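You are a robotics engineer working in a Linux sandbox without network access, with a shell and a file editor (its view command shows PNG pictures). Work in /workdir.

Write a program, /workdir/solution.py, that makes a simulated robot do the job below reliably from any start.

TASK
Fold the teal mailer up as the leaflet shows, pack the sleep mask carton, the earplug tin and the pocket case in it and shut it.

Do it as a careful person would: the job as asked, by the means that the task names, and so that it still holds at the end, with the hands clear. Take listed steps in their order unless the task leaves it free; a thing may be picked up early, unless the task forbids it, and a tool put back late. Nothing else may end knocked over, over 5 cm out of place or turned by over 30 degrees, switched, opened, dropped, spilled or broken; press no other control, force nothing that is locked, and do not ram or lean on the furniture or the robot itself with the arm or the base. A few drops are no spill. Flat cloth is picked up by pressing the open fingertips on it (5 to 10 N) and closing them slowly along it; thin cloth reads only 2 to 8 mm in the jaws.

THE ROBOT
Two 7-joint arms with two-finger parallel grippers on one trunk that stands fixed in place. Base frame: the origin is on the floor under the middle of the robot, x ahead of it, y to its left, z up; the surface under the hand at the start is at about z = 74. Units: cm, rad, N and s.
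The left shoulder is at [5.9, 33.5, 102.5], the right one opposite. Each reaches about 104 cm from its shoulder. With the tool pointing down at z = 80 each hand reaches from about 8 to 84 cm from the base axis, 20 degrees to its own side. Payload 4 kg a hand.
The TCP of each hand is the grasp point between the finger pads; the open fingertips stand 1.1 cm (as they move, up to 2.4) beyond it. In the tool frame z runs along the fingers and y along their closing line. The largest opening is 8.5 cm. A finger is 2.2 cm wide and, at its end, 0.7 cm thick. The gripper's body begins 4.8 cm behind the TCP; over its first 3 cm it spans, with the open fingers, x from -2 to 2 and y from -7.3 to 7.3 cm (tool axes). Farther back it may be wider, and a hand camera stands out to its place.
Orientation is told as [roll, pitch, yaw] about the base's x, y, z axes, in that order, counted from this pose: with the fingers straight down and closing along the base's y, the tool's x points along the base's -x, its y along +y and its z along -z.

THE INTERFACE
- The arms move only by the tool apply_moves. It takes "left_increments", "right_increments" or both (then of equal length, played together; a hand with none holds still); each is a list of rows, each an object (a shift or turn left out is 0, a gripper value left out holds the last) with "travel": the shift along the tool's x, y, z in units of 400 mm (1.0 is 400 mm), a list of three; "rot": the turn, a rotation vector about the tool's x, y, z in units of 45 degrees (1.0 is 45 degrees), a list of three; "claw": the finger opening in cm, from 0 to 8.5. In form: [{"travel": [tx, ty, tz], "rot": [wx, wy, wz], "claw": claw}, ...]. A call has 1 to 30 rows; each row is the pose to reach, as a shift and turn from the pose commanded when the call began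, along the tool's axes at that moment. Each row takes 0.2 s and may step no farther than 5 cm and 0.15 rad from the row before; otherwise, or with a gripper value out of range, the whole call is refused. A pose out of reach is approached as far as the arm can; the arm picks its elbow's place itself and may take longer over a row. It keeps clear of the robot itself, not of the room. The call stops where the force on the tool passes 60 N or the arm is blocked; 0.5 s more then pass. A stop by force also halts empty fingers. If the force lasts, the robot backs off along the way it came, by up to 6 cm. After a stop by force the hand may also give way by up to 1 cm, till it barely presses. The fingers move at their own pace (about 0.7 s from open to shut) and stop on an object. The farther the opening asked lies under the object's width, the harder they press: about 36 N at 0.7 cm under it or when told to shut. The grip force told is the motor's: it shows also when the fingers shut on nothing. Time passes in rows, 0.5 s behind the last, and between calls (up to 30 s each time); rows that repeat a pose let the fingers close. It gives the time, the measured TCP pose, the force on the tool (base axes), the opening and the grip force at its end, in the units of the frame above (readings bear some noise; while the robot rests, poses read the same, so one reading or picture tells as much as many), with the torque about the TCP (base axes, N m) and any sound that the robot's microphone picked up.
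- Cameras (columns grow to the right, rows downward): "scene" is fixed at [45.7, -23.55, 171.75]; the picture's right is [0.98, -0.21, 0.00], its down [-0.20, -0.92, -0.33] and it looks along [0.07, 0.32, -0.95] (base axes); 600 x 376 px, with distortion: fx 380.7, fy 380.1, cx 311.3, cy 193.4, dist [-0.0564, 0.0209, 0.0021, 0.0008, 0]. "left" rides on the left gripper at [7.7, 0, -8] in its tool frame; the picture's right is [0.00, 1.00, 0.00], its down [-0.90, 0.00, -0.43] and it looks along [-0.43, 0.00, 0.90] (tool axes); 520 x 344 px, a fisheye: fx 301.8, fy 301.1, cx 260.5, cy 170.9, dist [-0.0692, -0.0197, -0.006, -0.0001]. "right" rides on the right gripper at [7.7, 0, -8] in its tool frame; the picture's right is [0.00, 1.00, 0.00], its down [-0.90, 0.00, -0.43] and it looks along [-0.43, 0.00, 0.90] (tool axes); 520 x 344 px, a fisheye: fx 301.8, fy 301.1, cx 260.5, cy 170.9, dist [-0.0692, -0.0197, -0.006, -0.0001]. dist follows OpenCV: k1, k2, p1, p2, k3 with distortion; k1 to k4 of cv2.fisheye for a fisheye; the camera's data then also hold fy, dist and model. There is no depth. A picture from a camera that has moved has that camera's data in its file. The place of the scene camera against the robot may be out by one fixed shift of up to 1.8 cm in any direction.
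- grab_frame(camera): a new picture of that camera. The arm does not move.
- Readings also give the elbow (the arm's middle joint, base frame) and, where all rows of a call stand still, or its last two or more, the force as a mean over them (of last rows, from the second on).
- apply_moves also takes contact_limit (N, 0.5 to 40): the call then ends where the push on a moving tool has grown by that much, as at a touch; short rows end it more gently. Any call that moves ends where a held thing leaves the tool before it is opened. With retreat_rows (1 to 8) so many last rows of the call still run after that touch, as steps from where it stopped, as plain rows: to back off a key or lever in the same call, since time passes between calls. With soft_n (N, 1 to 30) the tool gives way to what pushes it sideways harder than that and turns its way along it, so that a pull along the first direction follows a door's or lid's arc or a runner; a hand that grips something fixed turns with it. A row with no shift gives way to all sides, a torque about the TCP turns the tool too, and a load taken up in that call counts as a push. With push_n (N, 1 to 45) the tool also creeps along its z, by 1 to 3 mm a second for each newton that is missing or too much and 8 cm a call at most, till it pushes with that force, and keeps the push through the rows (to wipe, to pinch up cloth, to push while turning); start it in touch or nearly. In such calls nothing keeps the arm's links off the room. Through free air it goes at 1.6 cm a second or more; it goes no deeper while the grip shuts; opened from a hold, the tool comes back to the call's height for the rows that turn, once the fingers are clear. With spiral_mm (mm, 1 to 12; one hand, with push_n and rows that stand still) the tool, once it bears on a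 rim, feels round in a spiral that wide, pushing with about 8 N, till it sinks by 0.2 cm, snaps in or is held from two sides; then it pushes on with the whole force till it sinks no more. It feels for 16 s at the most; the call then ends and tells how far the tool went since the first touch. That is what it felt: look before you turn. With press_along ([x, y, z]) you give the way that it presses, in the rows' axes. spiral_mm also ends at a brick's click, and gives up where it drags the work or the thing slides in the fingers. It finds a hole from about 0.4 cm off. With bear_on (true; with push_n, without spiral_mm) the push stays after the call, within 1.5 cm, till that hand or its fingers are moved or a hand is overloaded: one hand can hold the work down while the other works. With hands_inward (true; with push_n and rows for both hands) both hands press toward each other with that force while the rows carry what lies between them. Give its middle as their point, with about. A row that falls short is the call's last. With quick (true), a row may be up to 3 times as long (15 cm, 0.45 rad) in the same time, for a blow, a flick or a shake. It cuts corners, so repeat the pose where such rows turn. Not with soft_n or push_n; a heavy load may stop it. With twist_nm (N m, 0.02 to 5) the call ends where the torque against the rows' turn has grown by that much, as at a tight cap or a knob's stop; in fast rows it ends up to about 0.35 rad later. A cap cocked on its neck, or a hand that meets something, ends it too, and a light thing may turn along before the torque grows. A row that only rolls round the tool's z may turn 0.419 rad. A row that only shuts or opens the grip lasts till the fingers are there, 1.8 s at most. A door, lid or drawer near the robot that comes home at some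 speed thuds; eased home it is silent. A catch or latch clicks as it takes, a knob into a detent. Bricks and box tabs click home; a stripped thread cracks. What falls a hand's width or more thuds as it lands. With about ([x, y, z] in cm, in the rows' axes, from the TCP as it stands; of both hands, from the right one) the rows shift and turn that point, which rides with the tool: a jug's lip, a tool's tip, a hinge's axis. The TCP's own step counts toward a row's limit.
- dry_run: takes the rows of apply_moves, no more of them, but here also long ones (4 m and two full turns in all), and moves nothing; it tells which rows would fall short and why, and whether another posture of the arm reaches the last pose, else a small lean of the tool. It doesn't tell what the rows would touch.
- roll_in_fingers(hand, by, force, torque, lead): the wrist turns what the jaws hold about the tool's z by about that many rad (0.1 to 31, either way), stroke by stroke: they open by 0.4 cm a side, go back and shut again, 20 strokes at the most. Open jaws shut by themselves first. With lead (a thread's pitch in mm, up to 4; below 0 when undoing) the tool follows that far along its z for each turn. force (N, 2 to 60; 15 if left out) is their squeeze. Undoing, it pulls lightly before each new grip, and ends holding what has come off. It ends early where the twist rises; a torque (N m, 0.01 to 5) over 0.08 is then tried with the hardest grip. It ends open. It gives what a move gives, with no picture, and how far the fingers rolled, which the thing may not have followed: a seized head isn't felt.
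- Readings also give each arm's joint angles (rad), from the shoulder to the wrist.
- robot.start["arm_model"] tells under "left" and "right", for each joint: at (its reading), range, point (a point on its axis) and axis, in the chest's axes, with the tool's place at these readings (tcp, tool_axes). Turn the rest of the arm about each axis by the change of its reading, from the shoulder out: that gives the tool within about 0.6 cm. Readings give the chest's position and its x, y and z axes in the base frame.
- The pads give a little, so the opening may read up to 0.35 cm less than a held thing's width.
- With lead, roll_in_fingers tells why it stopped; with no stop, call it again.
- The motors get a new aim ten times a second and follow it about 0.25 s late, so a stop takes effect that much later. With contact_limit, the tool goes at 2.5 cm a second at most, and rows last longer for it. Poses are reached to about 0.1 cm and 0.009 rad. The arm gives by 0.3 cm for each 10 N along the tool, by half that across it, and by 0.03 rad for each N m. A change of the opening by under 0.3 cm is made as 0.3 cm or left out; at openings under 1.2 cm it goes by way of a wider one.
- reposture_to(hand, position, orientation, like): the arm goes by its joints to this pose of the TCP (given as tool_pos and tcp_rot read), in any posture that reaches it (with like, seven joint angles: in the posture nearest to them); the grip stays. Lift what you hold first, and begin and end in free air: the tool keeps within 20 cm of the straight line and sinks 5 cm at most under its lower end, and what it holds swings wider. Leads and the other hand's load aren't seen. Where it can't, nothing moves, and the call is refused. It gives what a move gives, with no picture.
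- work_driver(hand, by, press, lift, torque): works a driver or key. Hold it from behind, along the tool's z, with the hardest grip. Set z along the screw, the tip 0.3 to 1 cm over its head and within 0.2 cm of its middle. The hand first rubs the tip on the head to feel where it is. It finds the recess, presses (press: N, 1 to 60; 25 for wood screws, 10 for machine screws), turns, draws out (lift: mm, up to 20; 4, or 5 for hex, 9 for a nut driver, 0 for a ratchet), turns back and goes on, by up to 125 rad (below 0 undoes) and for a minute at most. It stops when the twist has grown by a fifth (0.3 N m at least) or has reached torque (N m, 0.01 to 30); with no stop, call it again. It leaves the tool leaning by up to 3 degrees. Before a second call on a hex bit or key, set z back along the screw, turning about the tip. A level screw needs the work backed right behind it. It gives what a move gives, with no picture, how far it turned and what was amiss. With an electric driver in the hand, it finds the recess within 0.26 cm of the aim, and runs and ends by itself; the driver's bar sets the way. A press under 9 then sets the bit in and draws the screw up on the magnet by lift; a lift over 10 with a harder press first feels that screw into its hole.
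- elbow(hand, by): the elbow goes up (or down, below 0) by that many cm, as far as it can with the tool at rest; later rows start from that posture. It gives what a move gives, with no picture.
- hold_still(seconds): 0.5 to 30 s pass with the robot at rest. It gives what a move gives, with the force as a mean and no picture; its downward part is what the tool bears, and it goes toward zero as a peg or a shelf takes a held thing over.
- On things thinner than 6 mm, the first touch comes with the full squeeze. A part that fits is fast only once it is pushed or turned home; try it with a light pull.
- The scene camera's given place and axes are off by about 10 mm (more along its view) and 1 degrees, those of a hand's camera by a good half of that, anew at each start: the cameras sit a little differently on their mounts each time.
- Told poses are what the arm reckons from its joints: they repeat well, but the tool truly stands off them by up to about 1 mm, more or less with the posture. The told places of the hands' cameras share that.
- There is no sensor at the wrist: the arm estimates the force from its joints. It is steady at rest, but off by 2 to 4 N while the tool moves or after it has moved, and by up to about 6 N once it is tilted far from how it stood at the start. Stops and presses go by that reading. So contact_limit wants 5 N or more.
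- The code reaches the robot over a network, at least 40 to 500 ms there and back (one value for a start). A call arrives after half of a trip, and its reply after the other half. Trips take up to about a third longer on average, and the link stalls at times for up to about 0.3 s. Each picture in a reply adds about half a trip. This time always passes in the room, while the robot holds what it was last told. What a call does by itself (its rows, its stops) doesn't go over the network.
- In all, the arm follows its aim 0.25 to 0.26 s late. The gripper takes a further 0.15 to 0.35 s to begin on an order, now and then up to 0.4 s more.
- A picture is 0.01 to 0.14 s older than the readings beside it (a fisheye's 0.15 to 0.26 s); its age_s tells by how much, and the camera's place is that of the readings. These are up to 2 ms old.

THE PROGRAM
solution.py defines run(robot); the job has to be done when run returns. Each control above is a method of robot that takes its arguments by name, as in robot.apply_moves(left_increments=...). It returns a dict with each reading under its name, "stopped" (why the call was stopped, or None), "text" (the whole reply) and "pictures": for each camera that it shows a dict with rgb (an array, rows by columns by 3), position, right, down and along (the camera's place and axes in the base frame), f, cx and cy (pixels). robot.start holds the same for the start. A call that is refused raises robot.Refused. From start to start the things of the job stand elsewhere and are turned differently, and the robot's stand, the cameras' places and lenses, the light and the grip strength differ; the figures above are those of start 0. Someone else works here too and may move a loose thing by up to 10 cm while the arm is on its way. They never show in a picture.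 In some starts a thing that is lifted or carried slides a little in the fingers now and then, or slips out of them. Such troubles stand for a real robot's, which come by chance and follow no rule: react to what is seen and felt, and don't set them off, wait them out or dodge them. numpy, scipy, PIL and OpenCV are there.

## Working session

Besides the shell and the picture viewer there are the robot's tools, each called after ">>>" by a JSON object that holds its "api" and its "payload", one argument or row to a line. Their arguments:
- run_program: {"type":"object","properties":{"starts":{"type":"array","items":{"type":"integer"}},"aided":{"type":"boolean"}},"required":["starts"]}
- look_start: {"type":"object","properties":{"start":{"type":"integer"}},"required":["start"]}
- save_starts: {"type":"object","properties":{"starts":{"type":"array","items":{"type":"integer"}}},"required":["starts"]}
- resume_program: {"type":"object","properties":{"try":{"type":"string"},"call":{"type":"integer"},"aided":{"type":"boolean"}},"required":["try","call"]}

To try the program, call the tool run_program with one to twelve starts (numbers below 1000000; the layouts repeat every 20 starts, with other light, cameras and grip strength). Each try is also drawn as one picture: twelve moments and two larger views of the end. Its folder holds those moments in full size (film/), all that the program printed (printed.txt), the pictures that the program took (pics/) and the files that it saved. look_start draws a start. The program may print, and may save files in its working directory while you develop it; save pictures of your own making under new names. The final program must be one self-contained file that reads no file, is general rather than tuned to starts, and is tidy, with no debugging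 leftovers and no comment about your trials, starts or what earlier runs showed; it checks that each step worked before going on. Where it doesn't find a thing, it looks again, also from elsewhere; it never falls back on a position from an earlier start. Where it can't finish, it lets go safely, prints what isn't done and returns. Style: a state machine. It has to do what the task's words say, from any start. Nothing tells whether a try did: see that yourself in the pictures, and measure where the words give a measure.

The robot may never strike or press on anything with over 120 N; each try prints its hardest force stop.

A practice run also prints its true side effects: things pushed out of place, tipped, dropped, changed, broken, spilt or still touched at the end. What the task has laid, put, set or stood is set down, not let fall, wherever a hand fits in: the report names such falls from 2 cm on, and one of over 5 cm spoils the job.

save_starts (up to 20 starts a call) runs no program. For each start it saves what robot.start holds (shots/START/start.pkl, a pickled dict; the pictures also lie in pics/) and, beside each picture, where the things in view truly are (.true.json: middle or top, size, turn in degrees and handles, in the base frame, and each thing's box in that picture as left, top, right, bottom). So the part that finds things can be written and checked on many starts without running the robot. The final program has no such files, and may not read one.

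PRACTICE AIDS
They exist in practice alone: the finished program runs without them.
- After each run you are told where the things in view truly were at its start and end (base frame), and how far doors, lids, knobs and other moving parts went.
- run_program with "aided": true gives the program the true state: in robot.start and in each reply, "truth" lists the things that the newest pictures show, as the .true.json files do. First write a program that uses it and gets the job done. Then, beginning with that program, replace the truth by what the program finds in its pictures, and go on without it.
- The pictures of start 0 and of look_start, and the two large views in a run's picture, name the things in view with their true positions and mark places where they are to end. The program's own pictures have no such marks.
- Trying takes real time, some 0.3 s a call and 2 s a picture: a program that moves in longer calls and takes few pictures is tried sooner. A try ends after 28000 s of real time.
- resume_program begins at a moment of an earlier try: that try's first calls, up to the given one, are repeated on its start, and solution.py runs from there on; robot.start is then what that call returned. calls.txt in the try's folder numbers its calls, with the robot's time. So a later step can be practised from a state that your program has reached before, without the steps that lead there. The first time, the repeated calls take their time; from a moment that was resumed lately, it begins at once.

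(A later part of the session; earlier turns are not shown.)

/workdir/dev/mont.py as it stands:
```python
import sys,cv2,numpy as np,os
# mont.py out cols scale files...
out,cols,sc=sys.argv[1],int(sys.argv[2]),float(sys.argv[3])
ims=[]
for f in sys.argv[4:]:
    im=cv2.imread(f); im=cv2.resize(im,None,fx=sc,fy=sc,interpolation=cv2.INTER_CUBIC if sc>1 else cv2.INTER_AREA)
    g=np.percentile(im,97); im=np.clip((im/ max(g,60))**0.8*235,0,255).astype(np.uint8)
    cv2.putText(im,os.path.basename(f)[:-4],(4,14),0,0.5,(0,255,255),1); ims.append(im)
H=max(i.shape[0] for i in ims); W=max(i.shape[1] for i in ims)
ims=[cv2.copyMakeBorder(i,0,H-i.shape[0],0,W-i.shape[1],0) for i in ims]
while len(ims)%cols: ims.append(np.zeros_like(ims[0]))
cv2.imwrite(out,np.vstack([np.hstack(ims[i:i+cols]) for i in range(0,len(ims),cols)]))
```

>>> {"api": "run_program", "payload": {
  "starts": [200,201,202,203,204,205,206,207,208,209]
}}

```text
start 200: the program ran to its end; ended at 920 s after 384 calls; force stops 0; side effects: none; picture: runs/104_start200/film.png
truly, at the start (base frame, cm): teal mailer middle [48.2, 17.0, 74.1], turned -74.0 degrees; sleep mask carton middle [53.4, -15.0, 75.3], turned 28.0 degrees; teal mailer inside top [48.6, 17.1, 74.3], turned -74.0 degrees; earplug tin middle [56.7, -21.7, 75.3], turned 16.0 degrees; pocket case middle [60.1, -27.8, 75.3], turned 32.0 degrees; teal mailer back wall middle [56.7, 19.4, 74.1], turned to -0.0 degrees (shut 90.0, open 0.0); teal mailer right back ear middle [59.5, 8.8, 74.1], turned to 0.0 degrees (shut 90.0, open 0.0); teal mailer right outer wall middle [51.4, 5.5, 74.1], turned to -0.0 degrees (shut 90.0, open 0.0); teal mailer front wall middle [39.7, 14.7, 74.1], turned to 0.0 degrees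 (shut 90.0, open 0.0); teal mailer left back ear middle [53.6, 29.9, 74.1], turned to 0.0 degrees (shut 90.0, open 0.0); teal mailer left outer wall middle [45.0, 28.6, 74.1], turned to -0.0 degrees (shut 90.0, open 0.0); teal mailer lid middle [65.0, 21.7, 74.1], turned to -0.0 degrees (shut 90.0, open 0.0); teal mailer right wall top middle [52.3, 2.1, 74.1], turned to 0.0 degrees (shut 90.0, open 0.0); teal mailer right front ear middle [42.8, 4.1, 74.1], turned to -0.0 degrees (shut 90.0, open 0.0); teal mailer left wall top middle [44.0, 32.0, 74.1], turned to 0.0 degrees (shut 90.0, open 0.0); teal mailer left front ear middle [36.9, 25.3, 74.1], turned to -0.0 degrees (shut 90.0, open 0.0)
truly, at the end (base frame, cm): order tray middle [56.5, -21.3, 74.5], turned 26.0 degrees; teal mailer left wall top middle [47.0, 18.3, 80.4], turned to 93.0 degrees (shut 90.0, open 0.0); teal mailer left outer wall middle [47.0, 18.7, 77.3], turned to 89.6 degrees (shut 90.0, open 0.0); teal mailer left lid wing middle [47.2, 17.6, 78.0], turned to 89.0 degrees (shut 90.0, open 0.0); teal mailer left inner wall middle [47.0, 17.9, 77.3], turned to 86.3 degrees (shut 90.0, open 0.0)
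truly, parts that move: teal mailer back wall turns from 90 (shut) to 0 (open) degrees: -0 at the start, -0 to 147.3 on the way, 90.4 at the end; teal mailer right back ear turns from 90 (shut) to 0 (open) degrees: 0 at the start, -19.5 to 150.8 on the way, 89.5 at the end; teal mailer right outer wall turns from 90 (shut) to 0 (open) degrees: -0 at the start, -0 to 90.7 on the way, 89.6 at the end; teal mailer front wall turns from 90 (shut) to 0 (open) degrees: 0 at the start, 0 to 157.3 on the way, 89.7 at the end; teal mailer left back ear turns from 90 (shut) to 0 (open) degrees: 0 at the start, -19.5 to 153.9 on the way, 89.5 at the end; teal mailer left outer wall turns from 90 (shut) to 0 (open) degrees: -0 at the start, -0.1 to 90.4 on the way, 89.6 at the end; teal mailer lid turns from 90 (shut) to 0 (open) degrees: -0 at the start, -0.2 to 91.3 on the way, 91.3 at the end; teal mailer right wall top turns from 90 (shut) to 0 (open) degrees: 0 at the start, 0 to 99 on the way, 92.5 at the end
The mailer is folded, packed and shut.

start 201: the program ran to its end; ended at 906 s after 413 calls; force stops 0; side effects: none; picture: runs/104_start201/film.png
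truly, at the start (base frame, cm): teal mailer middle [38.6, 24.7, 74.1], turned -46.0 degrees; sleep mask carton middle [42.6, -20.5, 75.3], turned -130.0 degrees; teal mailer inside top [38.9, 25.0, 74.3], turned -46.0 degrees; earplug tin middle [37.0, -15.5, 75.3], turned -142.0 degrees; pocket case middle [31.5, -11.1, 75.3], turned -126.0 degrees; teal mailer lid middle [51.2, 36.8, 74.1], turned to -0.0 degrees (shut 90.0, open 0.0); teal mailer right lid wing middle [58.1, 29.6, 74.1], turned to 0.0 degrees (shut 90.0, open 0.0); teal mailer back wall middle [44.9, 30.8, 74.1], turned to -0.0 degrees (shut 90.0, open 0.0); teal mailer tuck flap middle [57.1, 42.5, 74.1], turned to -0.0 degrees (shut 90.0, open 0.0); teal mailer right back ear middle [52.4, 22.8, 74.1], turned to 0.0 degrees (shut 90.0, open 0.0); teal mailer left lid wing middle [44.2, 44.1, 74.1], turned to 0.0 degrees (shut 90.0, open 0.0); teal mailer left back ear middle [37.2, 38.7, 74.1], turned to 0.0 degrees (shut 90.0, open 0.0); teal mailer right outer wall middle [46.9, 16.1, 74.1], turned to -0.0 degrees (shut 90.0, open 0.0); order tray middle [37.4, -15.8, 74.5], turned -132.0 degrees; teal mailer right wall top middle [49.3, 13.6, 74.1], turned to 0.0 degrees (shut 90.0, open 0.0); teal mailer left outer wall middle [30.3, 33.4, 74.1], turned to -0.0 degrees (shut 90.0, open 0.0)
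truly, at the end (base frame, cm): order tray middle [37.4, -15.8, 74.5], turned -132.0 degrees; teal mailer left wall top middle [45.1, 18.5, 80.4], turned to 93.8 degrees (shut 90.0, open 0.0); teal mailer left outer wall middle [45.1, 18.8, 77.3], turned to 89.6 degrees (shut 90.0, open 0.0); teal mailer left lid wing middle [45.2, 17.7, 77.9], turned to 89.0 degrees (shut 90.0, open 0.0); teal mailer left inner wall middle [45.1, 18.1, 77.3], turned to 85.6 degrees (shut 90.0, open 0.0)
truly, parts that move: teal mailer lid turns from 90 (shut) to 0 (open) degrees: -0 at the start, -0 to 91.2 on the way, 91.2 at the end; teal mailer right lid wing turns from 90 (shut) to 0 (open) degrees: 0 at the start, 0 to 164.2 on the way, 89 at the end; teal mailer back wall turns from 90 (shut) to 0 (open) degrees: -0 at the start, -0 to 148.6 on the way, 90.7 at the end; teal mailer tuck flap turns from 90 (shut) to 0 (open) degrees: -0 at the start, -0.7 to 111.3 on the way, 88.3 at the end; teal mailer right back ear turns from 90 (shut) to 0 (open) degrees: 0 at the start, -23.8 to 151.6 on the way, 89.5 at the end; teal mailer left lid wing turns from 90 (shut) to 0 (open) degrees: 0 at the start, 0 to 165.6 on the way, 89 at the end; teal mailer left back ear turns from 90 (shut) to 0 (open) degrees: 0 at the start, -23.8 to 155 on the way, 89.5 at the end; teal mailer right outer wall turns from 90 (shut) to 0 (open) degrees: -0 at the start, -0.4 to 90.6 on the way, 89.6 at the end
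pack: the tin is not in the jaws
The mailer is folded, packed and shut.

start 202: the program ran to its end; ended at 905 s after 400 calls; force stops 0; side effects: none; picture: runs/104_start202/film.png
truly, at the start (base frame, cm): teal mailer middle [36.8, 25.8, 74.1], turned -103.0 degrees; sleep mask carton middle [59.2, -20.5, 75.3], turned -165.0 degrees; teal mailer inside top [37.1, 25.7, 74.3], turned -103.0 degrees; earplug tin middle [57.6, -13.2, 75.3], turned -177.0 degrees; pocket case middle [55.7, -6.5, 75.3], turned -161.0 degrees; order tray middle [57.7, -13.7, 74.5], turned -168.0 degrees; teal mailer left back ear middle [47.7, 34.5, 74.1], turned to 0.0 degrees (shut 90.0, open 0.0); teal mailer back wall middle [45.3, 23.8, 74.1], turned to -0.0 degrees (shut 90.0, open 0.0); teal mailer left outer wall middle [39.5, 37.5, 74.1], turned to -0.0 degrees (shut 90.0, open 0.0); teal mailer left lid wing middle [56.1, 31.6, 74.1], turned to 0.0 degrees (shut 90.0, open 0.0); teal mailer lid middle [53.7, 21.8, 74.1], turned to -0.0 degrees (shut 90.0, open 0.0); teal mailer left wall top middle [40.3, 40.9, 74.1], turned to 0.0 degrees (shut 90.0, open 0.0); teal mailer right lid wing middle [51.5, 12.0, 74.1], turned to 0.0 degrees (shut 90.0, open 0.0); teal mailer left inner wall middle [41.1, 44.2, 74.1], turned to 0.0 degrees (shut 90.0, open 0.0); teal mailer right back ear middle [42.7, 13.1, 74.1], turned to 0.0 degrees (shut 90.0, open 0.0); teal mailer left front ear middle [30.8, 38.5, 74.1], turned to -0.0 degrees (shut 90.0, open 0.0)
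truly, at the end (base frame, cm): teal mailer left wall top middle [44.7, 18.4, 80.4], turned to 93.1 degrees (shut 90.0, open 0.0); order tray middle [57.7, -13.7, 74.5], turned -167.0 degrees; teal mailer left outer wall middle [44.7, 18.8, 77.3], turned to 89.6 degrees (shut 90.0, open 0.0); teal mailer left lid wing middle [44.8, 17.7, 78.0], turned to 89.0 degrees (shut 90.0, open 0.0); teal mailer left inner wall middle [44.7, 18.1, 77.3], turned to 86.3 degrees (shut 90.0, open 0.0)
truly, parts that move: teal mailer left back ear turns from 90 (shut) to 0 (open) degrees: 0 at the start, -19.8 to 155.2 on the way, 89.5 at the end; teal mailer back wall turns from 90 (shut) to 0 (open) degrees: -0 at the start, -0.1 to 147.6 on the way, 90.5 at the end; teal mailer left outer wall turns from 90 (shut) to 0 (open) degrees: -0 at the start, -0 to 90.4 on the way, 89.6 at the end; teal mailer left lid wing turns from 90 (shut) to 0 (open) degrees: 0 at the start, 0 to 172 on the way, 89 at the end; teal mailer lid turns from 90 (shut) to 0 (open) degrees: -0 at the start, -0.6 to 91.1 on the way, 91.1 at the end; teal mailer left wall top turns from 90 (shut) to 0 (open) degrees: 0 at the start, -0.5 to 99.5 on the way, 93.1 at the end; teal mailer right lid wing turns from 90 (shut) to 0 (open) degrees: 0 at the start, 0 to 163.5 on the way, 89 at the end; teal mailer left inner wall turns from 90 (shut) to 0 (open) degrees: 0 at the start, 0 to 109.7 on the way, 86.3 at the end
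The mailer is folded, packed and shut.

start 203: the program ran to its end; ended at 926 s after 407 calls; force stops 0; side effects: none; picture: runs/104_start203/film.png
truly, at the start (base frame, cm): teal mailer middle [54.5, 20.7, 74.1], turned -71.0 degrees; sleep mask carton middle [59.0, -23.8, 75.3], turned 173.0 degrees; teal mailer inside top [54.9, 20.9, 74.3], turned -71.0 degrees; earplug tin middle [60.2, -16.4, 75.3], turned 161.0 degrees; pocket case middle [60.9, -9.5, 75.3], turned 177.0 degrees; teal mailer left outer wall middle [50.6, 32.1, 74.1], turned to -0.0 degrees (shut 90.0, open 0.0); teal mailer left back ear middle [59.1, 33.9, 74.1], turned to 0.0 degrees (shut 90.0, open 0.0); teal mailer left wall top middle [49.4, 35.4, 74.1], turned to 0.0 degrees (shut 90.0, open 0.0); teal mailer left inner wall middle [48.3, 38.6, 74.1], turned to 0.0 degrees (shut 90.0, open 0.0); teal mailer left front ear middle [42.7, 28.3, 74.1], turned to -0.0 degrees (shut 90.0, open 0.0); teal mailer back wall middle [62.8, 23.6, 74.1], turned to -0.0 degrees (shut 90.0, open 0.0); teal mailer left lid wing middle [67.7, 35.9, 74.1], turned to 0.0 degrees (shut 90.0, open 0.0); teal mailer front wall middle [46.2, 17.8, 74.1], turned to 0.0 degrees (shut 90.0, open 0.0); teal mailer lid middle [71.0, 26.4, 74.1], turned to -0.0 degrees (shut 90.0, open 0.0); teal mailer right back ear middle [66.3, 13.2, 74.1], turned to 0.0 degrees (shut 90.0, open 0.0); teal mailer right outer wall middle [58.4, 9.4, 74.1], turned to -0.0 degrees (shut 90.0, open 0.0)
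truly, at the end (base frame, cm): teal mailer left wall top middle [47.1, 18.4, 80.4], turned to 93.5 degrees (shut 90.0, open 0.0); order tray middle [60.1, -16.9, 74.5], turned 171.0 degrees; teal mailer left outer wall middle [47.1, 18.7, 77.3], turned to 89.6 degrees (shut 90.0, open 0.0); teal mailer left lid wing middle [47.3, 17.6, 77.9], turned to 89.0 degrees (shut 90.0, open 0.0); teal mailer left inner wall middle [47.1, 18.0, 77.3], turned to 85.9 degrees (shut 90.0, open 0.0)
truly, parts that move: teal mailer left outer wall turns from 90 (shut) to 0 (open) degrees: -0 at the start, -0 to 90.4 on the way, 89.6 at the end; teal mailer left back ear turns from 90 (shut) to 0 (open) degrees: 0 at the start, -18.9 to 153.7 on the way, 89.5 at the end; teal mailer left wall top turns from 90 (shut) to 0 (open) degrees: 0 at the start, -0.4 to 99.3 on the way, 93.5 at the end; teal mailer left inner wall turns from 90 (shut) to 0 (open) degrees: 0 at the start, 0 to 109.4 on the way, 85.9 at the end; teal mailer left front ear turns from 90 (shut) to 0 (open) degrees: -0 at the start, -52.2 to 158.8 on the way, 89.5 at the end; teal mailer back wall turns from 90 (shut) to 0 (open) degrees: -0 at the start, -0 to 147.1 on the way, 90.7 at the end; teal mailer left lid wing turns from 90 (shut) to 0 (open) degrees: 0 at the start, 0 to 168.5 on the way, 89 at the end; teal mailer front wall turns from 90 (shut) to 0 (open) degrees: 0 at the start, -0.3 to 153 on the way, 89.7 at the end
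The mailer is folded, packed and shut.

start 204: the program ran to its end; ended at 975 s after 386 calls; force stops 0; side effects: none; picture: runs/104_start204/film.png
truly, at the start (base frame, cm): teal mailer middle [36.3, 22.9, 74.1], turned -107.0 degrees; sleep mask carton middle [57.2, -28.3, 75.3], turned -152.0 degrees; teal mailer inside top [36.7, 22.8, 74.3], turned -107.0 degrees; earplug tin middle [53.9, -21.6, 75.3], turned -164.0 degrees; pocket case middle [50.5, -15.4, 75.3], turned -148.0 degrees; teal mailer lid middle [53.0, 17.8, 74.1], turned to -0.0 degrees (shut 90.0, open 0.0); teal mailer back wall middle [44.8, 20.3, 74.1], turned to -0.0 degrees (shut 90.0, open 0.0); teal mailer right lid wing middle [50.2, 8.2, 74.1], turned to 0.0 degrees (shut 90.0, open 0.0); teal mailer tuck flap middle [60.9, 15.4, 74.1], turned to -0.0 degrees (shut 90.0, open 0.0); teal mailer left lid wing middle [56.0, 27.4, 74.1], turned to 0.0 degrees (shut 90.0, open 0.0); teal mailer right back ear middle [41.4, 9.8, 74.1], turned to 0.0 degrees (shut 90.0, open 0.0); teal mailer left back ear middle [47.8, 30.9, 74.1], turned to 0.0 degrees (shut 90.0, open 0.0); teal mailer right outer wall middle [32.9, 11.4, 74.1], turned to -0.0 degrees (shut 90.0, open 0.0); teal mailer left outer wall middle [39.8, 34.4, 74.1], turned to -0.0 degrees (shut 90.0, open 0.0); order tray middle [54.2, -22.0, 74.5], turned -154.0 degrees; teal mailer right wall top middle [31.8, 8.1, 74.1], turned to 0.0 degrees (shut 90.0, open 0.0)
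truly, at the end (base frame, cm): order tray middle [54.2, -22.0, 74.5], turned -154.0 degrees; teal mailer left wall top middle [44.6, 18.4, 80.4], turned to 93.4 degrees (shut 90.0, open 0.0); teal mailer left outer wall middle [44.6, 18.7, 77.3], turned to 89.6 degrees (shut 90.0, open 0.0); teal mailer left lid wing middle [44.7, 17.6, 77.9], turned to 89.6 degrees (shut 90.0, open 0.0); teal mailer left inner wall middle [44.6, 18.0, 77.3], turned to 85.9 degrees (shut 90.0, open 0.0); teal mailer right wall top middle [44.8, 1.3, 80.4], turned to 93.2 degrees (shut 90.0, open 0.0)
truly, parts that move: teal mailer lid turns from 90 (shut) to 0 (open) degrees: -0 at the start, -0.1 to 91.5 on the way, 91.5 at the end; teal mailer back wall turns from 90 (shut) to 0 (open) degrees: -0 at the start, -0.3 to 147.3 on the way, 90.5 at the end; teal mailer right lid wing turns from 90 (shut) to 0 (open) degrees: 0 at the start, 0 to 165.7 on the way, 89 at the end; teal mailer tuck flap turns from 90 (shut) to 0 (open) degrees: -0 at the start, -0.7 to 112.5 on the way, 88.1 at the end; teal mailer left lid wing turns from 90 (shut) to 0 (open) degrees: 0 at the start, 0 to 172 on the way, 89.6 at the end; teal mailer right back ear turns from 90 (shut) to 0 (open) degrees: 0 at the start, -19.1 to 155 on the way, 89.5 at the end; teal mailer left back ear turns from 90 (shut) to 0 (open) degrees: 0 at the start, -19.1 to 155.5 on the way, 89.5 at the end; teal mailer right outer wall turns from 90 (shut) to 0 (open) degrees: -0 at the start, -1 to 90.6 on the way, 89.6 at the end
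The mailer is folded, packed and shut.

start 205: the program ran to its end; ended at 925 s after 396 calls; force stops 0; side effects: none; picture: runs/104_start205/film.png
truly, at the start (base frame, cm): teal mailer middle [47.4, 19.4, 74.1], turned -17.0 degrees; sleep mask carton middle [60.4, -19.3, 75.3], turned -20.0 degrees; teal mailer inside top [47.5, 19.8, 74.3], turned -17.0 degrees; earplug tin middle [57.5, -26.3, 75.3], turned -32.0 degrees; pocket case middle [55.3, -32.9, 75.3], turned -16.0 degrees; teal mailer front wall middle [44.8, 11.0, 74.1], turned to 0.0 degrees (shut 90.0, open 0.0); order tray middle [57.7, -25.8, 74.5], turned -22.0 degrees; teal mailer left front ear middle [34.3, 14.3, 74.1], turned to -0.0 degrees (shut 90.0, open 0.0); teal mailer left outer wall middle [35.9, 22.9, 74.1], turned to -0.0 degrees (shut 90.0, open 0.0); teal mailer left wall top middle [32.6, 23.9, 74.1], turned to 0.0 degrees (shut 90.0, open 0.0); teal mailer back wall middle [50.0, 27.8, 74.1], turned to -0.0 degrees (shut 90.0, open 0.0); teal mailer right front ear middle [55.4, 7.9, 74.1], turned to -0.0 degrees (shut 90.0, open 0.0); teal mailer right outer wall middle [58.9, 15.9, 74.1], turned to -0.0 degrees (shut 90.0, open 0.0); teal mailer left back ear middle [39.4, 30.9, 74.1], turned to 0.0 degrees (shut 90.0, open 0.0); teal mailer left inner wall middle [29.3, 24.9, 74.1], turned to 0.0 degrees (shut 90.0, open 0.0); teal mailer right wall top middle [62.2, 14.9, 74.1], turned to 0.0 degrees (shut 90.0, open 0.0)
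truly, at the end (base frame, cm): order tray middle [57.7, -25.8, 74.5], turned -22.0 degrees; teal mailer left wall top middle [44.9, 18.4, 80.4], turned to 93.4 degrees (shut 90.0, open 0.0); teal mailer left outer wall middle [44.9, 18.7, 77.3], turned to 89.6 degrees (shut 90.0, open 0.0); teal mailer left lid wing middle [45.1, 17.6, 77.9], turned to 89.0 degrees (shut 90.0, open 0.0); teal mailer left inner wall middle [44.9, 18.0, 77.3], turned to 85.9 degrees (shut 90.0, open 0.0); teal mailer right wall top middle [45.2, 1.3, 80.4], turned to 92.6 degrees (shut 90.0, open 0.0)
truly, parts that move: teal mailer front wall turns from 90 (shut) to 0 (open) degrees: 0 at the start, -0.2 to 154.1 on the way, 89.5 at the end; teal mailer left front ear turns from 90 (shut) to 0 (open) degrees: -0 at the start, -55.8 to 150.7 on the way, 89.5 at the end; teal mailer left outer wall turns from 90 (shut) to 0 (open) degrees: -0 at the start, -0 to 90.4 on the way, 89.6 at the end; teal mailer left wall top turns from 90 (shut) to 0 (open) degrees: 0 at the start, -0.4 to 99.5 on the way, 93.4 at the end; teal mailer back wall turns from 90 (shut) to 0 (open) degrees: -0 at the start, -0 to 146.6 on the way, 90.6 at the end; teal mailer right front ear turns from 90 (shut) to 0 (open) degrees: -0 at the start, -55.8 to 157.6 on the way, 89.5 at the end; teal mailer right outer wall turns from 90 (shut) to 0 (open) degrees: -0 at the start, -0.3 to 90.5 on the way, 89.6 at the end; teal mailer left back ear turns from 90 (shut) to 0 (open) degrees: 0 at the start, -17.7 to 157.5 on the way, 89.5 at the end
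The mailer is folded, packed and shut.

start 206: the program ran to its end; ended at 898 s after 398 calls; force stops 0; side effects: none; picture: runs/104_start206/film.png
truly, at the start (base frame, cm): teal mailer middle [41.0, 30.3, 74.1], turned -86.0 degrees; sleep mask carton middle [46.2, -4.4, 75.3], turned -78.0 degrees; teal mailer inside top [41.4, 30.4, 74.3], turned -86.0 degrees; earplug tin middle [38.8, -5.6, 75.3], turned -90.0 degrees; pocket case middle [32.0, -7.2, 75.3], turned -74.0 degrees; order tray middle [39.3, -5.5, 74.5], turned -80.0 degrees; teal mailer right inner wall middle [42.2, 11.5, 74.1], turned to 0.0 degrees (shut 90.0, open 0.0); teal mailer back wall middle [49.8, 30.9, 74.1], turned to -0.0 degrees (shut 90.0, open 0.0); teal mailer right wall top middle [42.0, 14.9, 74.1], turned to 0.0 degrees (shut 90.0, open 0.0); teal mailer left outer wall middle [40.2, 42.3, 74.1], turned to -0.0 degrees (shut 90.0, open 0.0); teal mailer left back ear middle [48.9, 41.9, 74.1], turned to 0.0 degrees (shut 90.0, open 0.0); teal mailer front wall middle [32.2, 29.8, 74.1], turned to 0.0 degrees (shut 90.0, open 0.0); teal mailer left wall top middle [40.0, 45.8, 74.1], turned to 0.0 degrees (shut 90.0, open 0.0); teal mailer right back ear middle [50.3, 19.9, 74.1], turned to 0.0 degrees (shut 90.0, open 0.0); teal mailer right outer wall middle [41.7, 18.4, 74.1], turned to -0.0 degrees (shut 90.0, open 0.0); teal mailer left front ear middle [31.6, 40.8, 74.1], turned to -0.0 degrees (shut 90.0, open 0.0)
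truly, at the end (base frame, cm): teal mailer left wall top middle [45.2, 22.1, 80.4], turned to 94.3 degrees (shut 90.0, open 0.0); teal mailer left outer wall middle [45.2, 22.4, 77.3], turned to 89.6 degrees (shut 90.0, open 0.0); teal mailer left lid wing middle [45.4, 21.3, 77.9], turned to 88.5 degrees (shut 90.0, open 0.0); teal mailer lid middle [45.3, 13.5, 80.2], turned to 91.5 degrees (shut 90.0, open 0.0); order tray middle [39.3, -5.5, 74.5], turned -80.0 degrees; teal mailer front wall middle [39.5, 13.6, 77.3], turned to 89.5 degrees (shut 90.0, open 0.0); teal mailer tuck flap middle [39.8, 13.6, 77.2], turned to 88.1 degrees (shut 90.0, open 0.0)
truly, parts that move: teal mailer right inner wall turns from 90 (shut) to 0 (open) degrees: 0 at the start, 0 to 107.8 on the way, 85.8 at the end; teal mailer back wall turns from 90 (shut) to 0 (open) degrees: -0 at the start, -0 to 146.8 on the way, 90.9 at the end; teal mailer right wall top turns from 90 (shut) to 0 (open) degrees: 0 at the start, -0.1 to 99 on the way, 93.5 at the end; teal mailer left outer wall turns from 90 (shut) to 0 (open) degrees: -0 at the start, -0 to 90.4 on the way, 89.6 at the end; teal mailer left back ear turns from 90 (shut) to 0 (open) degrees: 0 at the start, -18.2 to 151.4 on the way, 89.5 at the end; teal mailer front wall turns from 90 (shut) to 0 (open) degrees: 0 at the start, 0 to 153.7 on the way, 89.5 at the end; teal mailer left wall top turns from 90 (shut) to 0 (open) degrees: 0 at the start, -0.5 to 99.3 on the way, 94.3 at the end; teal mailer right back ear turns from 90 (shut) to 0 (open) degrees: 0 at the start, -18.2 to 149.7 on the way, 89.5 at the end
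The mailer is folded, packed and shut.

start 207: the program ran to its end; ended at 1125 s after 449 calls; force stops 0; side effects: none; picture: runs/104_start207/film.png
truly, at the start (base frame, cm): teal mailer middle [42.6, 23.0, 74.1], turned -140.0 degrees; sleep mask carton middle [59.0, -13.5, 75.3], turned -5.0 degrees; teal mailer inside top [42.9, 22.7, 74.3], turned -140.0 degrees; earplug tin middle [58.1, -20.9, 75.3], turned -17.0 degrees; pocket case middle [57.6, -27.9, 75.3], turned -1.0 degrees; teal mailer back wall middle [48.2, 16.2, 74.1], turned to -0.0 degrees (shut 90.0, open 0.0); teal mailer left back ear middle [56.6, 23.4, 74.1], turned to 0.0 degrees (shut 90.0, open 0.0); teal mailer left outer wall middle [51.9, 30.7, 74.1], turned to -0.0 degrees (shut 90.0, open 0.0); teal mailer left wall top middle [54.6, 32.9, 74.1], turned to 0.0 degrees (shut 90.0, open 0.0); teal mailer lid middle [53.7, 9.6, 74.1], turned to -0.0 degrees (shut 90.0, open 0.0); teal mailer left lid wing middle [61.5, 15.9, 74.1], turned to 0.0 degrees (shut 90.0, open 0.0); teal mailer front wall middle [37.1, 29.8, 74.1], turned to 0.0 degrees (shut 90.0, open 0.0); teal mailer left inner wall middle [57.2, 35.1, 74.1], turned to 0.0 degrees (shut 90.0, open 0.0); teal mailer left front ear middle [45.6, 36.7, 74.1], turned to -0.0 degrees (shut 90.0, open 0.0); teal mailer right back ear middle [39.7, 9.4, 74.1], turned to 0.0 degrees (shut 90.0, open 0.0); teal mailer right outer wall middle [33.4, 15.4, 74.1], turned to -0.0 degrees (shut 90.0, open 0.0)
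truly, at the end (base frame, cm): order tray middle [58.1, -20.4, 74.5], turned -7.0 degrees; teal mailer left wall top middle [45.3, 18.5, 80.4], turned to 93.0 degrees (shut 90.0, open 0.0); teal mailer left outer wall middle [45.3, 18.8, 77.3], turned to 89.6 degrees (shut 90.0, open 0.0); teal mailer left lid wing middle [45.4, 17.7, 77.9], turned to 89.0 degrees (shut 90.0, open 0.0); teal mailer left inner wall middle [45.3, 18.1, 77.3], turned to 86.3 degrees (shut 90.0, open 0.0)
truly, parts that move: teal mailer back wall turns from 90 (shut) to 0 (open) degrees: -0 at the start, -0 to 148.6 on the way, 91 at the end; teal mailer left back ear turns from 90 (shut) to 0 (open) degrees: 0 at the start, -23.5 to 154.8 on the way, 89.5 at the end; teal mailer left outer wall turns from 90 (shut) to 0 (open) degrees: -0 at the start, -0 to 90.4 on the way, 89.6 at the end; teal mailer left wall top turns from 90 (shut) to 0 (open) degrees: 0 at the start, -0.4 to 99.4 on the way, 93 at the end; teal mailer lid turns from 90 (shut) to 0 (open) degrees: -0 at the start, -0 to 91.4 on the way, 91.4 at the end; teal mailer left lid wing turns from 90 (shut) to 0 (open) degrees: 0 at the start, 0 to 169.5 on the way, 89 at the end; teal mailer front wall turns from 90 (shut) to 0 (open) degrees: 0 at the start, -0.1 to 153.5 on the way, 89.4 at the end; teal mailer left inner wall turns from 90 (shut) to 0 (open) degrees: 0 at the start, 0 to 109.5 on the way, 86.3 at the end
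pack: the case is not in the jaws
The mailer is folded, packed and shut.

start 208: the program ran to its end; ended at 883 s after 392 calls; force stops 0; side effects: none; picture: runs/104_start208/film.png
truly, at the start (base frame, cm): teal mailer middle [37.2, 19.8, 74.1], turned -117.0 degrees; sleep mask carton middle [41.5, -17.2, 75.3], turned 111.0 degrees; teal mailer inside top [37.6, 19.6, 74.3], turned -117.0 degrees; earplug tin middle [48.6, -14.8, 75.3], turned 99.0 degrees; pocket case middle [55.1, -12.1, 75.3], turned 115.0 degrees; teal mailer left back ear middle [49.9, 25.8, 74.1], turned to 0.0 degrees (shut 90.0, open 0.0); teal mailer back wall middle [45.1, 15.9, 74.1], turned to -0.0 degrees (shut 90.0, open 0.0); teal mailer left lid wing middle [57.3, 21.0, 74.1], turned to 0.0 degrees (shut 90.0, open 0.0); teal mailer lid middle [52.8, 12.0, 74.1], turned to -0.0 degrees (shut 90.0, open 0.0); order tray middle [48.1, -14.9, 74.5], turned 109.0 degrees; teal mailer left outer wall middle [42.6, 30.6, 74.1], turned to -0.0 degrees (shut 90.0, open 0.0); teal mailer tuck flap middle [60.2, 8.3, 74.1], turned to -0.0 degrees (shut 90.0, open 0.0); teal mailer left wall top middle [44.1, 33.7, 74.1], turned to 0.0 degrees (shut 90.0, open 0.0); teal mailer right lid wing middle [48.4, 3.0, 74.1], turned to 0.0 degrees (shut 90.0, open 0.0); teal mailer right back ear middle [40.0, 6.1, 74.1], turned to 0.0 degrees (shut 90.0, open 0.0); teal mailer left inner wall middle [45.7, 36.7, 74.1], turned to 0.0 degrees (shut 90.0, open 0.0)
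truly, at the end (base frame, cm): order tray middle [48.1, -14.9, 74.5], turned 109.0 degrees; teal mailer left wall top middle [45.0, 18.9, 80.4], turned to 92.8 degrees (shut 90.0, open 0.0); teal mailer left outer wall middle [45.0, 19.2, 77.3], turned to 89.6 degrees (shut 90.0, open 0.0); teal mailer left lid wing middle [45.2, 18.1, 77.9], turned to 89.0 degrees (shut 90.0, open 0.0); teal mailer left inner wall middle [45.0, 18.5, 77.3], turned to 86.6 degrees (shut 90.0, open 0.0)
truly, parts that move: teal mailer left back ear turns from 90 (shut) to 0 (open) degrees: 0 at the start, -20 to 156.8 on the way, 89.5 at the end; teal mailer back wall turns from 90 (shut) to 0 (open) degrees: -0 at the start, -0 to 147.7 on the way, 90.5 at the end; teal mailer left lid wing turns from 90 (shut) to 0 (open) degrees: 0 at the start, 0 to 169.3 on the way, 89 at the end; teal mailer lid turns from 90 (shut) to 0 (open) degrees: -0 at the start, -0 to 91.5 on the way, 91.5 at the end; teal mailer left outer wall turns from 90 (shut) to 0 (open) degrees: -0 at the start, -0 to 90.4 on the way, 89.6 at the end; teal mailer tuck flap turns from 90 (shut) to 0 (open) degrees: -0 at the start, -0.2 to 116 on the way, 88.1 at the end; teal mailer left wall top turns from 90 (shut) to 0 (open) degrees: 0 at the start, -0.5 to 99.5 on the way, 92.8 at the end; teal mailer right lid wing turns from 90 (shut) to 0 (open) degrees: 0 at the start, 0 to 167.6 on the way, 89 at the end
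The mailer is folded, packed and shut.

start 209: the program ran to its end; ended at 923 s after 401 calls; force stops 0; side effects: none; picture: runs/104_start209/film.png
truly, at the start (base frame, cm): teal mailer middle [40.2, 24.1, 74.1], turned -117.0 degrees; sleep mask carton middle [48.5, -7.1, 75.3], turned -11.0 degrees; teal mailer inside top [40.6, 23.9, 74.3], turned -117.0 degrees; earplug tin middle [46.8, -14.4, 75.3], turned -23.0 degrees; pocket case middle [45.6, -21.3, 75.3], turned -7.0 degrees; teal mailer back wall middle [48.1, 20.1, 74.1], turned to -0.0 degrees (shut 90.0, open 0.0); teal mailer left back ear middle [52.9, 30.0, 74.1], turned to 0.0 degrees (shut 90.0, open 0.0); teal mailer lid middle [55.8, 16.2, 74.1], turned to -0.0 degrees (shut 90.0, open 0.0); teal mailer left lid wing middle [60.4, 25.2, 74.1], turned to 0.0 degrees (shut 90.0, open 0.0); teal mailer left outer wall middle [45.6, 34.8, 74.1], turned to -0.0 degrees (shut 90.0, open 0.0); teal mailer right back ear middle [43.0, 10.4, 74.1], turned to 0.0 degrees (shut 90.0, open 0.0); teal mailer left wall top middle [47.2, 37.9, 74.1], turned to 0.0 degrees (shut 90.0, open 0.0); order tray middle [46.9, -13.9, 74.5], turned -13.0 degrees; teal mailer right lid wing middle [51.3, 7.3, 74.1], turned to 0.0 degrees (shut 90.0, open 0.0); teal mailer front wall middle [32.4, 28.1, 74.1], turned to 0.0 degrees (shut 90.0, open 0.0); teal mailer right outer wall middle [34.8, 13.4, 74.1], turned to -0.0 degrees (shut 90.0, open 0.0)
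truly, at the end (base frame, cm): order tray middle [46.9, -14.0, 74.5], turned -13.0 degrees; teal mailer left wall top middle [44.9, 18.5, 80.4], turned to 94.1 degrees (shut 90.0, open 0.0); teal mailer left outer wall middle [44.9, 18.8, 77.3], turned to 89.6 degrees (shut 90.0, open 0.0); teal mailer left lid wing middle [45.1, 17.7, 77.9], turned to 88.3 degrees (shut 90.0, open 0.0); teal mailer left inner wall middle [44.9, 18.2, 77.3], turned to 85.9 degrees (shut 90.0, open 0.0)
truly, parts that move: teal mailer back wall turns from 90 (shut) to 0 (open) degrees: -0 at the start, -0.1 to 147.2 on the way, 90.7 at the end; teal mailer left back ear turns from 90 (shut) to 0 (open) degrees: 0 at the start, -19.1 to 152.4 on the way, 89.5 at the end; teal mailer lid turns from 90 (shut) to 0 (open) degrees: -0 at the start, -0.1 to 91.5 on the way, 91.5 at the end; teal mailer left lid wing turns from 90 (shut) to 0 (open) degrees: 0 at the start, 0 to 169.6 on the way, 88.3 at the end; teal mailer left outer wall turns from 90 (shut) to 0 (open) degrees: -0 at the start, -0 to 90.4 on the way, 89.6 at the end; teal mailer right back ear turns from 90 (shut) to 0 (open) degrees: 0 at the start, -19.3 to 151.5 on the way, 89.5 at the end; teal mailer left wall top turns from 90 (shut) to 0 (open) degrees: 0 at the start, -0.4 to 99.2 on the way, 94.1 at the end; teal mailer right lid wing turns from 90 (shut) to 0 (open) degrees: 0 at the start, 0 to 163 on the way, 89 at the end
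The mailer is folded, packed and shut.
```

View /workdir/runs/104_start201/film.png

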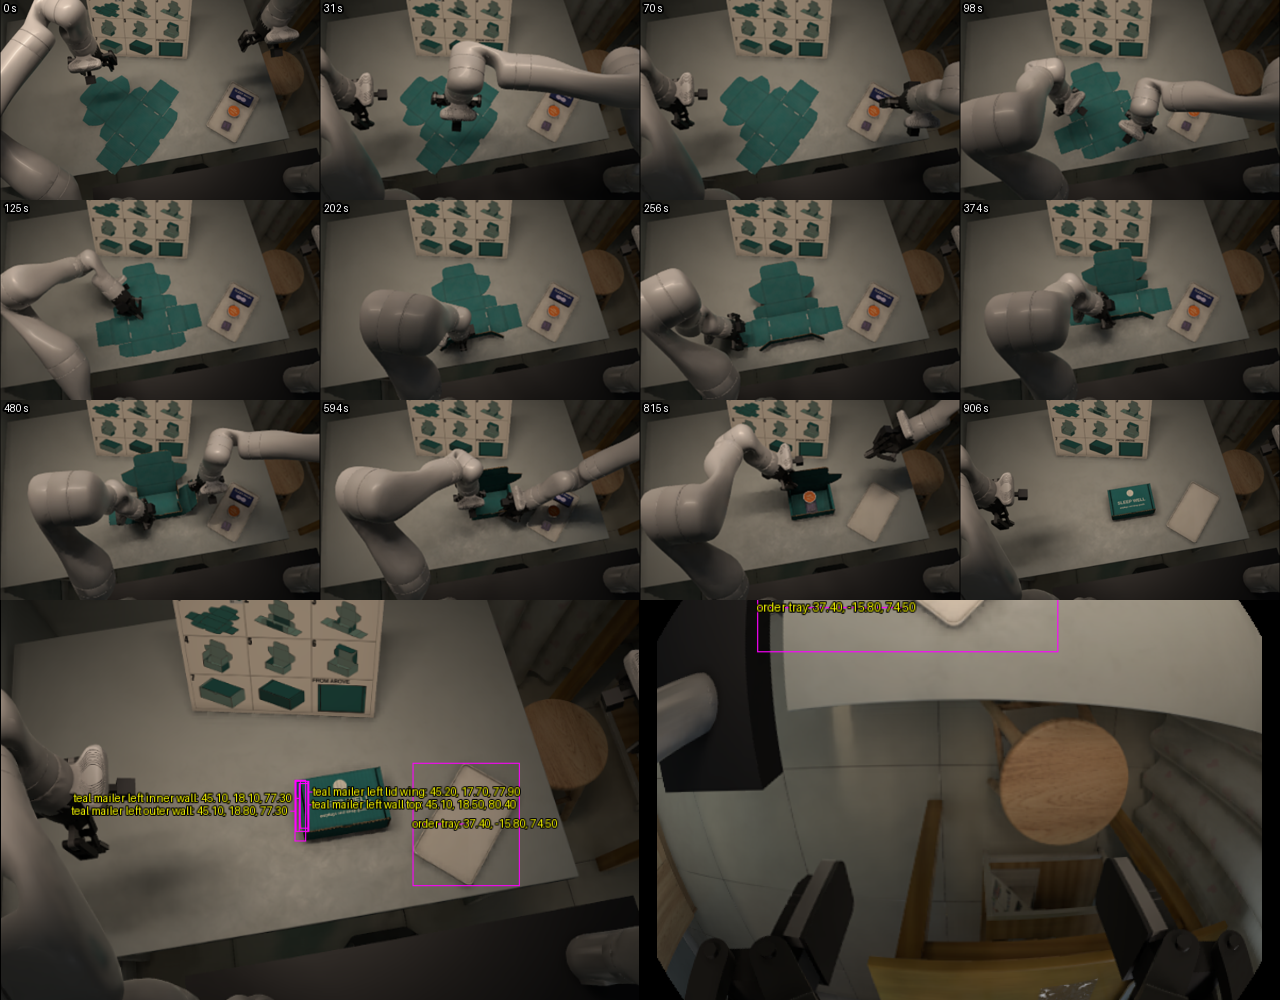

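```bash
cd /workdir && cp solution.py tmp/solution_104.py && ls runs/104_start201 runs/104_start201/film && cat runs/104_start201/printed.txt && ls runs/104_start201/pics | grep png | tr '\n' ' '; echo; sed -n 270,345p runs/104_start201/calls.txt | cut -c1-150
```

```text
runs/104_start201:
calls.txt
film
film.png
pics
printed.txt
solution.py

runs/104_start201/film:
00_0s.png
01_31s.png
02_70s.png
03_98s.png
04_125s.png
05_202s.png
06_256s.png
07_374s.png
08_480s.png
09_594s.png
10_815s.png
11_906s.png
pack: the tin is not in the jaws
The mailer is folded, packed and shut.
000_left.png 000_right.png 000_scene.png 006_left.png 007_right.png 011_left.png 013_left.png 016_left.png 020_right.png 022_right.png 025_right.png 033_right.png 035_right.png 038_right.png 042_right.png 044_right.png 047_right.png 053_left.png 054_right.png 063_left.png 064_right.png 073_left.png 074_right.png 086_right.png 105_left.png 106_right.png 132_left.png 133_right.png 151_left.png 152_right.png 161_left.png 174_left.png 175_right.png 177_left.png 178_right.png 188_right.png 202_left.png 203_right.png 205_left.png 206_right.png 216_right.png 255_left.png 256_right.png 265_left.png 297_left.png 298_right.png 305_right.png 307_right.png 309_right.png 313_right.png 319_right.png 331_right.png 333_right.png 335_right.png 338_right.png 353_left.png 354_right.png 357_left.png 358_right.png 362_right.png 364_right.png 366_right.png 369_right.png 386_right.png 388_right.png 390_right.png 393_right.png 416_left.png 417_right.png 431_left.png 432_right.png 460_left.png 461_right.png 
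270 627.2 s grab_frame
271 628.5 s apply_moves
272 630.2 s apply_moves
273 632.1 s apply_moves
274 633.3 s apply_moves
275 639.8 s apply_moves
276 639.9 s grab_frame
277 644.5 s apply_moves
278 646.1 s apply_moves
279 648.6 s apply_moves
280 650.1 s apply_moves
281 653.8 s apply_moves
282 654.6 s reposture_to
283 656.7 s reposture_to
284 657.6 s apply_moves
285 658.4 s apply_moves
286 661.3 s apply_moves
287 661.4 s grab_frame
288 664.4 s apply_moves
289 664.4 s grab_frame
290 667.8 s apply_moves
291 667.9 s grab_frame
292 669.6 s apply_moves
293 671.8 s apply_moves
294 671.8 s grab_frame
295 673.0 s apply_moves
296 674.6 s apply_moves
297 675.7 s apply_moves
298 677.0 s apply_moves
299 677.8 s apply_moves
300 679.5 s apply_moves
301 680.8 s apply_moves
302 682.3 s apply_moves
303 684.1 s apply_moves
304 688.6 s apply_moves
305 689.6 s apply_moves
306 690.4 s reposture_to
307 692.3 s reposture_to
308 695.7 s apply_moves
309 695.7 s grab_frame
310 695.8 s grab_frame
311 697.3 s apply_moves
312 697.3 s grab_frame
313 697.4 s grab_frame
314 700.1 s apply_moves
315 701.6 s apply_moves
316 705.2 s apply_moves
317 705.2 s grab_frame
318 708.2 s apply_moves
319 708.3 s grab_frame
320 711.7 s apply_moves
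321 711.7 s grab_frame
322 713.6 s apply_moves
323 715.0 s apply_moves
324 715.0 s grab_frame
325 717.2 s apply_moves
326 718.8 s apply_moves
327 720.6 s apply_moves
328 721.8 s apply_moves
329 725.4 s apply_moves
330 729.6 s apply_moves
331 730.9 s apply_moves
332 733.2 s apply_moves
333 734.8 s apply_moves
334 738.5 s apply_moves
335 739.6 s reposture_to
336 742.4 s reposture_to
337 743.3 s apply_moves
338 744.1 s apply_moves
339 747.2 s apply_moves
340 747.2 s grab_frame
341 750.2 s apply_moves
342 750.3 s grab_frame
343 753.6 s apply_moves
344 753.7 s grab_frame
345 755.2 s apply_moves
```

```bash
cd /workdir && R=runs/104_start201/pics; ls runs/104_start207/pics | grep png | tr '\n' ' '; echo; grep -n "" runs/104_start207/calls.txt | sed -n 335,385p | cut -d: -f2 | tr '\n' ';'; python3 dev/mont.py tmp/m.png 4 0.6 $R/331_right.png $R/333_right.png $R/335_right.png $R/338_right.png $R/362_right.png $R/364_right.png $R/366_right.png $R/369_right.png
```

```text
000_left.png 000_right.png 000_scene.png 007_left.png 008_right.png 012_left.png 015_left.png 017_left.png 021_right.png 024_right.png 026_right.png 034_right.png 036_right.png 039_right.png 043_right.png 045_right.png 048_right.png 055_left.png 056_right.png 065_left.png 067_right.png 076_left.png 077_right.png 086_left.png 087_right.png 098_right.png 117_left.png 118_right.png 143_left.png 144_right.png 162_left.png 163_right.png 172_left.png 186_left.png 187_right.png 189_left.png 190_right.png 200_right.png 214_left.png 215_right.png 217_left.png 218_right.png 228_right.png 272_left.png 273_right.png 281_left.png 318_left.png 319_right.png 327_right.png 329_right.png 331_right.png 334_right.png 340_right.png 352_right.png 354_right.png 356_right.png 359_right.png 376_right.png 378_right.png 380_right.png 383_right.png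 400_left.png 401_right.png 403_left.png 404_right.png 408_right.png 410_right.png 412_right.png 420_left.png 421_right.png 425_right.png 445_left.png 446_right.png 457_left.png 458_right.png 472_left.png 473_right.png 501_left.png 502_right.png 
335 852.1 s apply_moves;336 853.9 s apply_moves;337 856.2 s apply_moves;338 857.7 s apply_moves;339 861.9 s apply_moves;340 863.0 s apply_moves;341 864.9 s apply_moves;342 866.5 s apply_moves;343 868.4 s apply_moves;344 870.5 s apply_moves;345 875.3 s apply_moves;346 876.6 s apply_moves;347 877.8 s reposture_to;348 879.0 s reposture_to;349 882.6 s apply_moves;350 883.0 s grab_frame;351 883.6 s grab_frame;352 885.5 s apply_moves;353 885.9 s grab_frame;354 886.4 s grab_frame;355 889.5 s apply_moves;356 891.3 s apply_moves;357 895.4 s apply_moves;358 895.8 s grab_frame;359 899.2 s apply_moves;360 899.6 s grab_frame;361 903.1 s apply_moves;362 903.5 s grab_frame;363 908.3 s apply_moves;364 910.2 s apply_moves;365 913.3 s apply_moves;366 915.0 s apply_moves;367 916.4 s apply_moves;368 918.7 s apply_moves;369 919.1 s grab_frame;370 919.7 s grab_frame;371 923.5 s apply_moves;372 927.2 s apply_moves;373 928.8 s apply_moves;374 929.2 s grab_frame;375 931.7 s apply_moves;376 933.6 s apply_moves;377 935.7 s apply_moves;378 937.2 s apply_moves;379 941.9 s apply_moves;380 946.3 s apply_moves;381 947.9 s apply_moves;382 950.6 s apply_moves;383 952.2 s apply_moves;384 956.1 s apply_moves;385 957.5 s reposture_to;
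```

View /workdir/tmp/m.png

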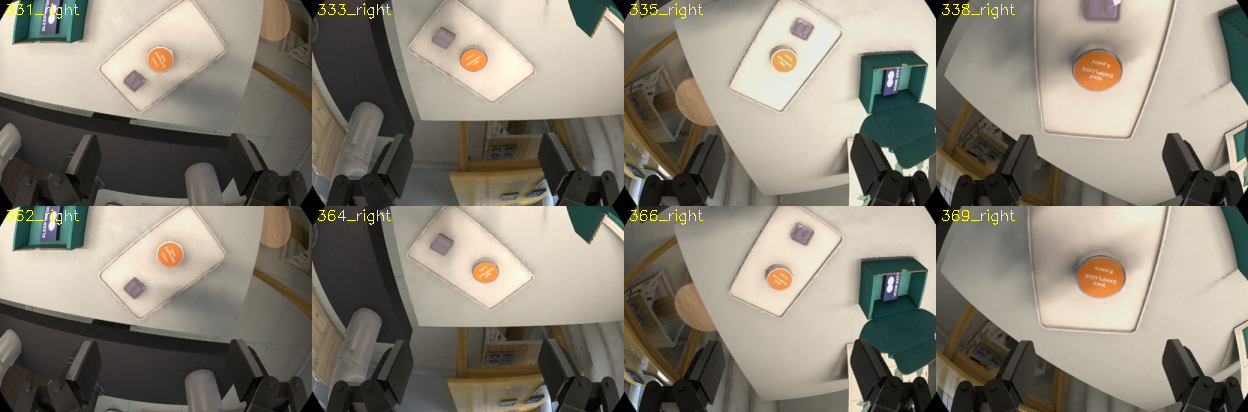

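```bash
cd /workdir && R=runs/104_start207/pics; python3 dev/mont.py tmp/m.png 4 0.6 $R/376_right.png $R/378_right.png $R/380_right.png $R/383_right.png $R/408_right.png $R/410_right.png $R/412_right.png $R/425_right.png;  sed -n 322,345p runs/104_start207/calls.txt | tr '\n' ';'; cat $R/383_right.json | head -c 600
```

```text
322 831.2 s reposture_to;323 832.3 s reposture_to;324 833.6 s apply_moves;325 834.7 s apply_moves;326 838.1 s apply_moves;327 838.5 s grab_frame;328 842.0 s apply_moves;329 842.4 s grab_frame;330 846.1 s apply_moves;331 846.4 s grab_frame;332 848.1 s apply_moves;333 849.9 s apply_moves;334 850.3 s grab_frame;335 852.1 s apply_moves;336 853.9 s apply_moves;337 856.2 s apply_moves;338 857.7 s apply_moves;339 861.9 s apply_moves;340 863.0 s apply_moves;341 864.9 s apply_moves;342 866.5 s apply_moves;343 868.4 s apply_moves;344 870.5 s apply_moves;345 875.3 s apply_moves;{"position": [49.42, -27.76, 94.33], "right": [0.0174, 0.9999, -0.0011], "down": [0.8791, -0.0148, 0.4764], "along": [0.4763, -0.0092, -0.8792], "f": 301.8, "cx": 260.5, "cy": 170.9, "fy": 301.1, "dist": [-0.0692, -0.0197, -0.006, -0.0001], "model": "fisheye", "age_s": 0.197}
```

View /workdir/tmp/m.png

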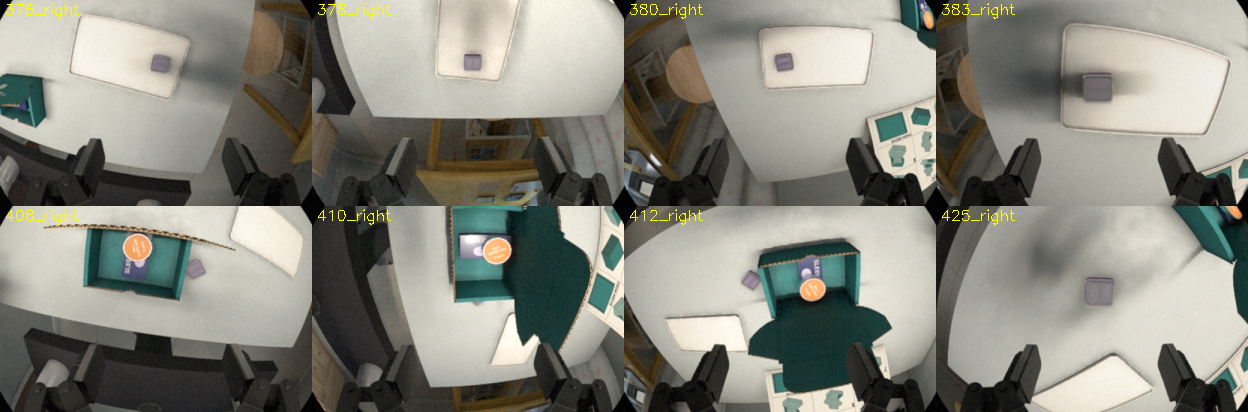

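```bash
cd /workdir && cat > dev/ends.py <<'EOF'
import sys,glob,cv2,numpy as np
tiles=[]
for d in sorted(glob.glob(f'/workdir/runs/{sys.argv[1]}_start*')):
    last=sorted(glob.glob(d+'/film/*.png'))[-1]
    a=cv2.imread(last); a=cv2.resize(a,(600,376))[90:330,230:600]; a=cv2.resize(a,(277,180))
    ps=sorted(glob.glob(d+'/pics/*_left.png'))
    b=cv2.imread(ps[-3]); b=cv2.resize(b[20:280,70:450],(263,180))
    t=np.hstack([b,a]); t=np.clip(t*min(2.0,170/np.percentile(a,80)),0,255).astype(np.uint8); cv2.putText(t,d[-3:],(2,14),0,0.5,(0,0,255),2); tiles.append(t)
while len(tiles)%3: tiles.append(tiles[0]*0)
cv2.imwrite('/workdir/tmp/m.png',np.vstack([np.hstack(tiles[i:i+3]) for i in range(0,len(tiles),3)]))
EOF
python3 dev/ends.py 104
```

```text
(no output)
```

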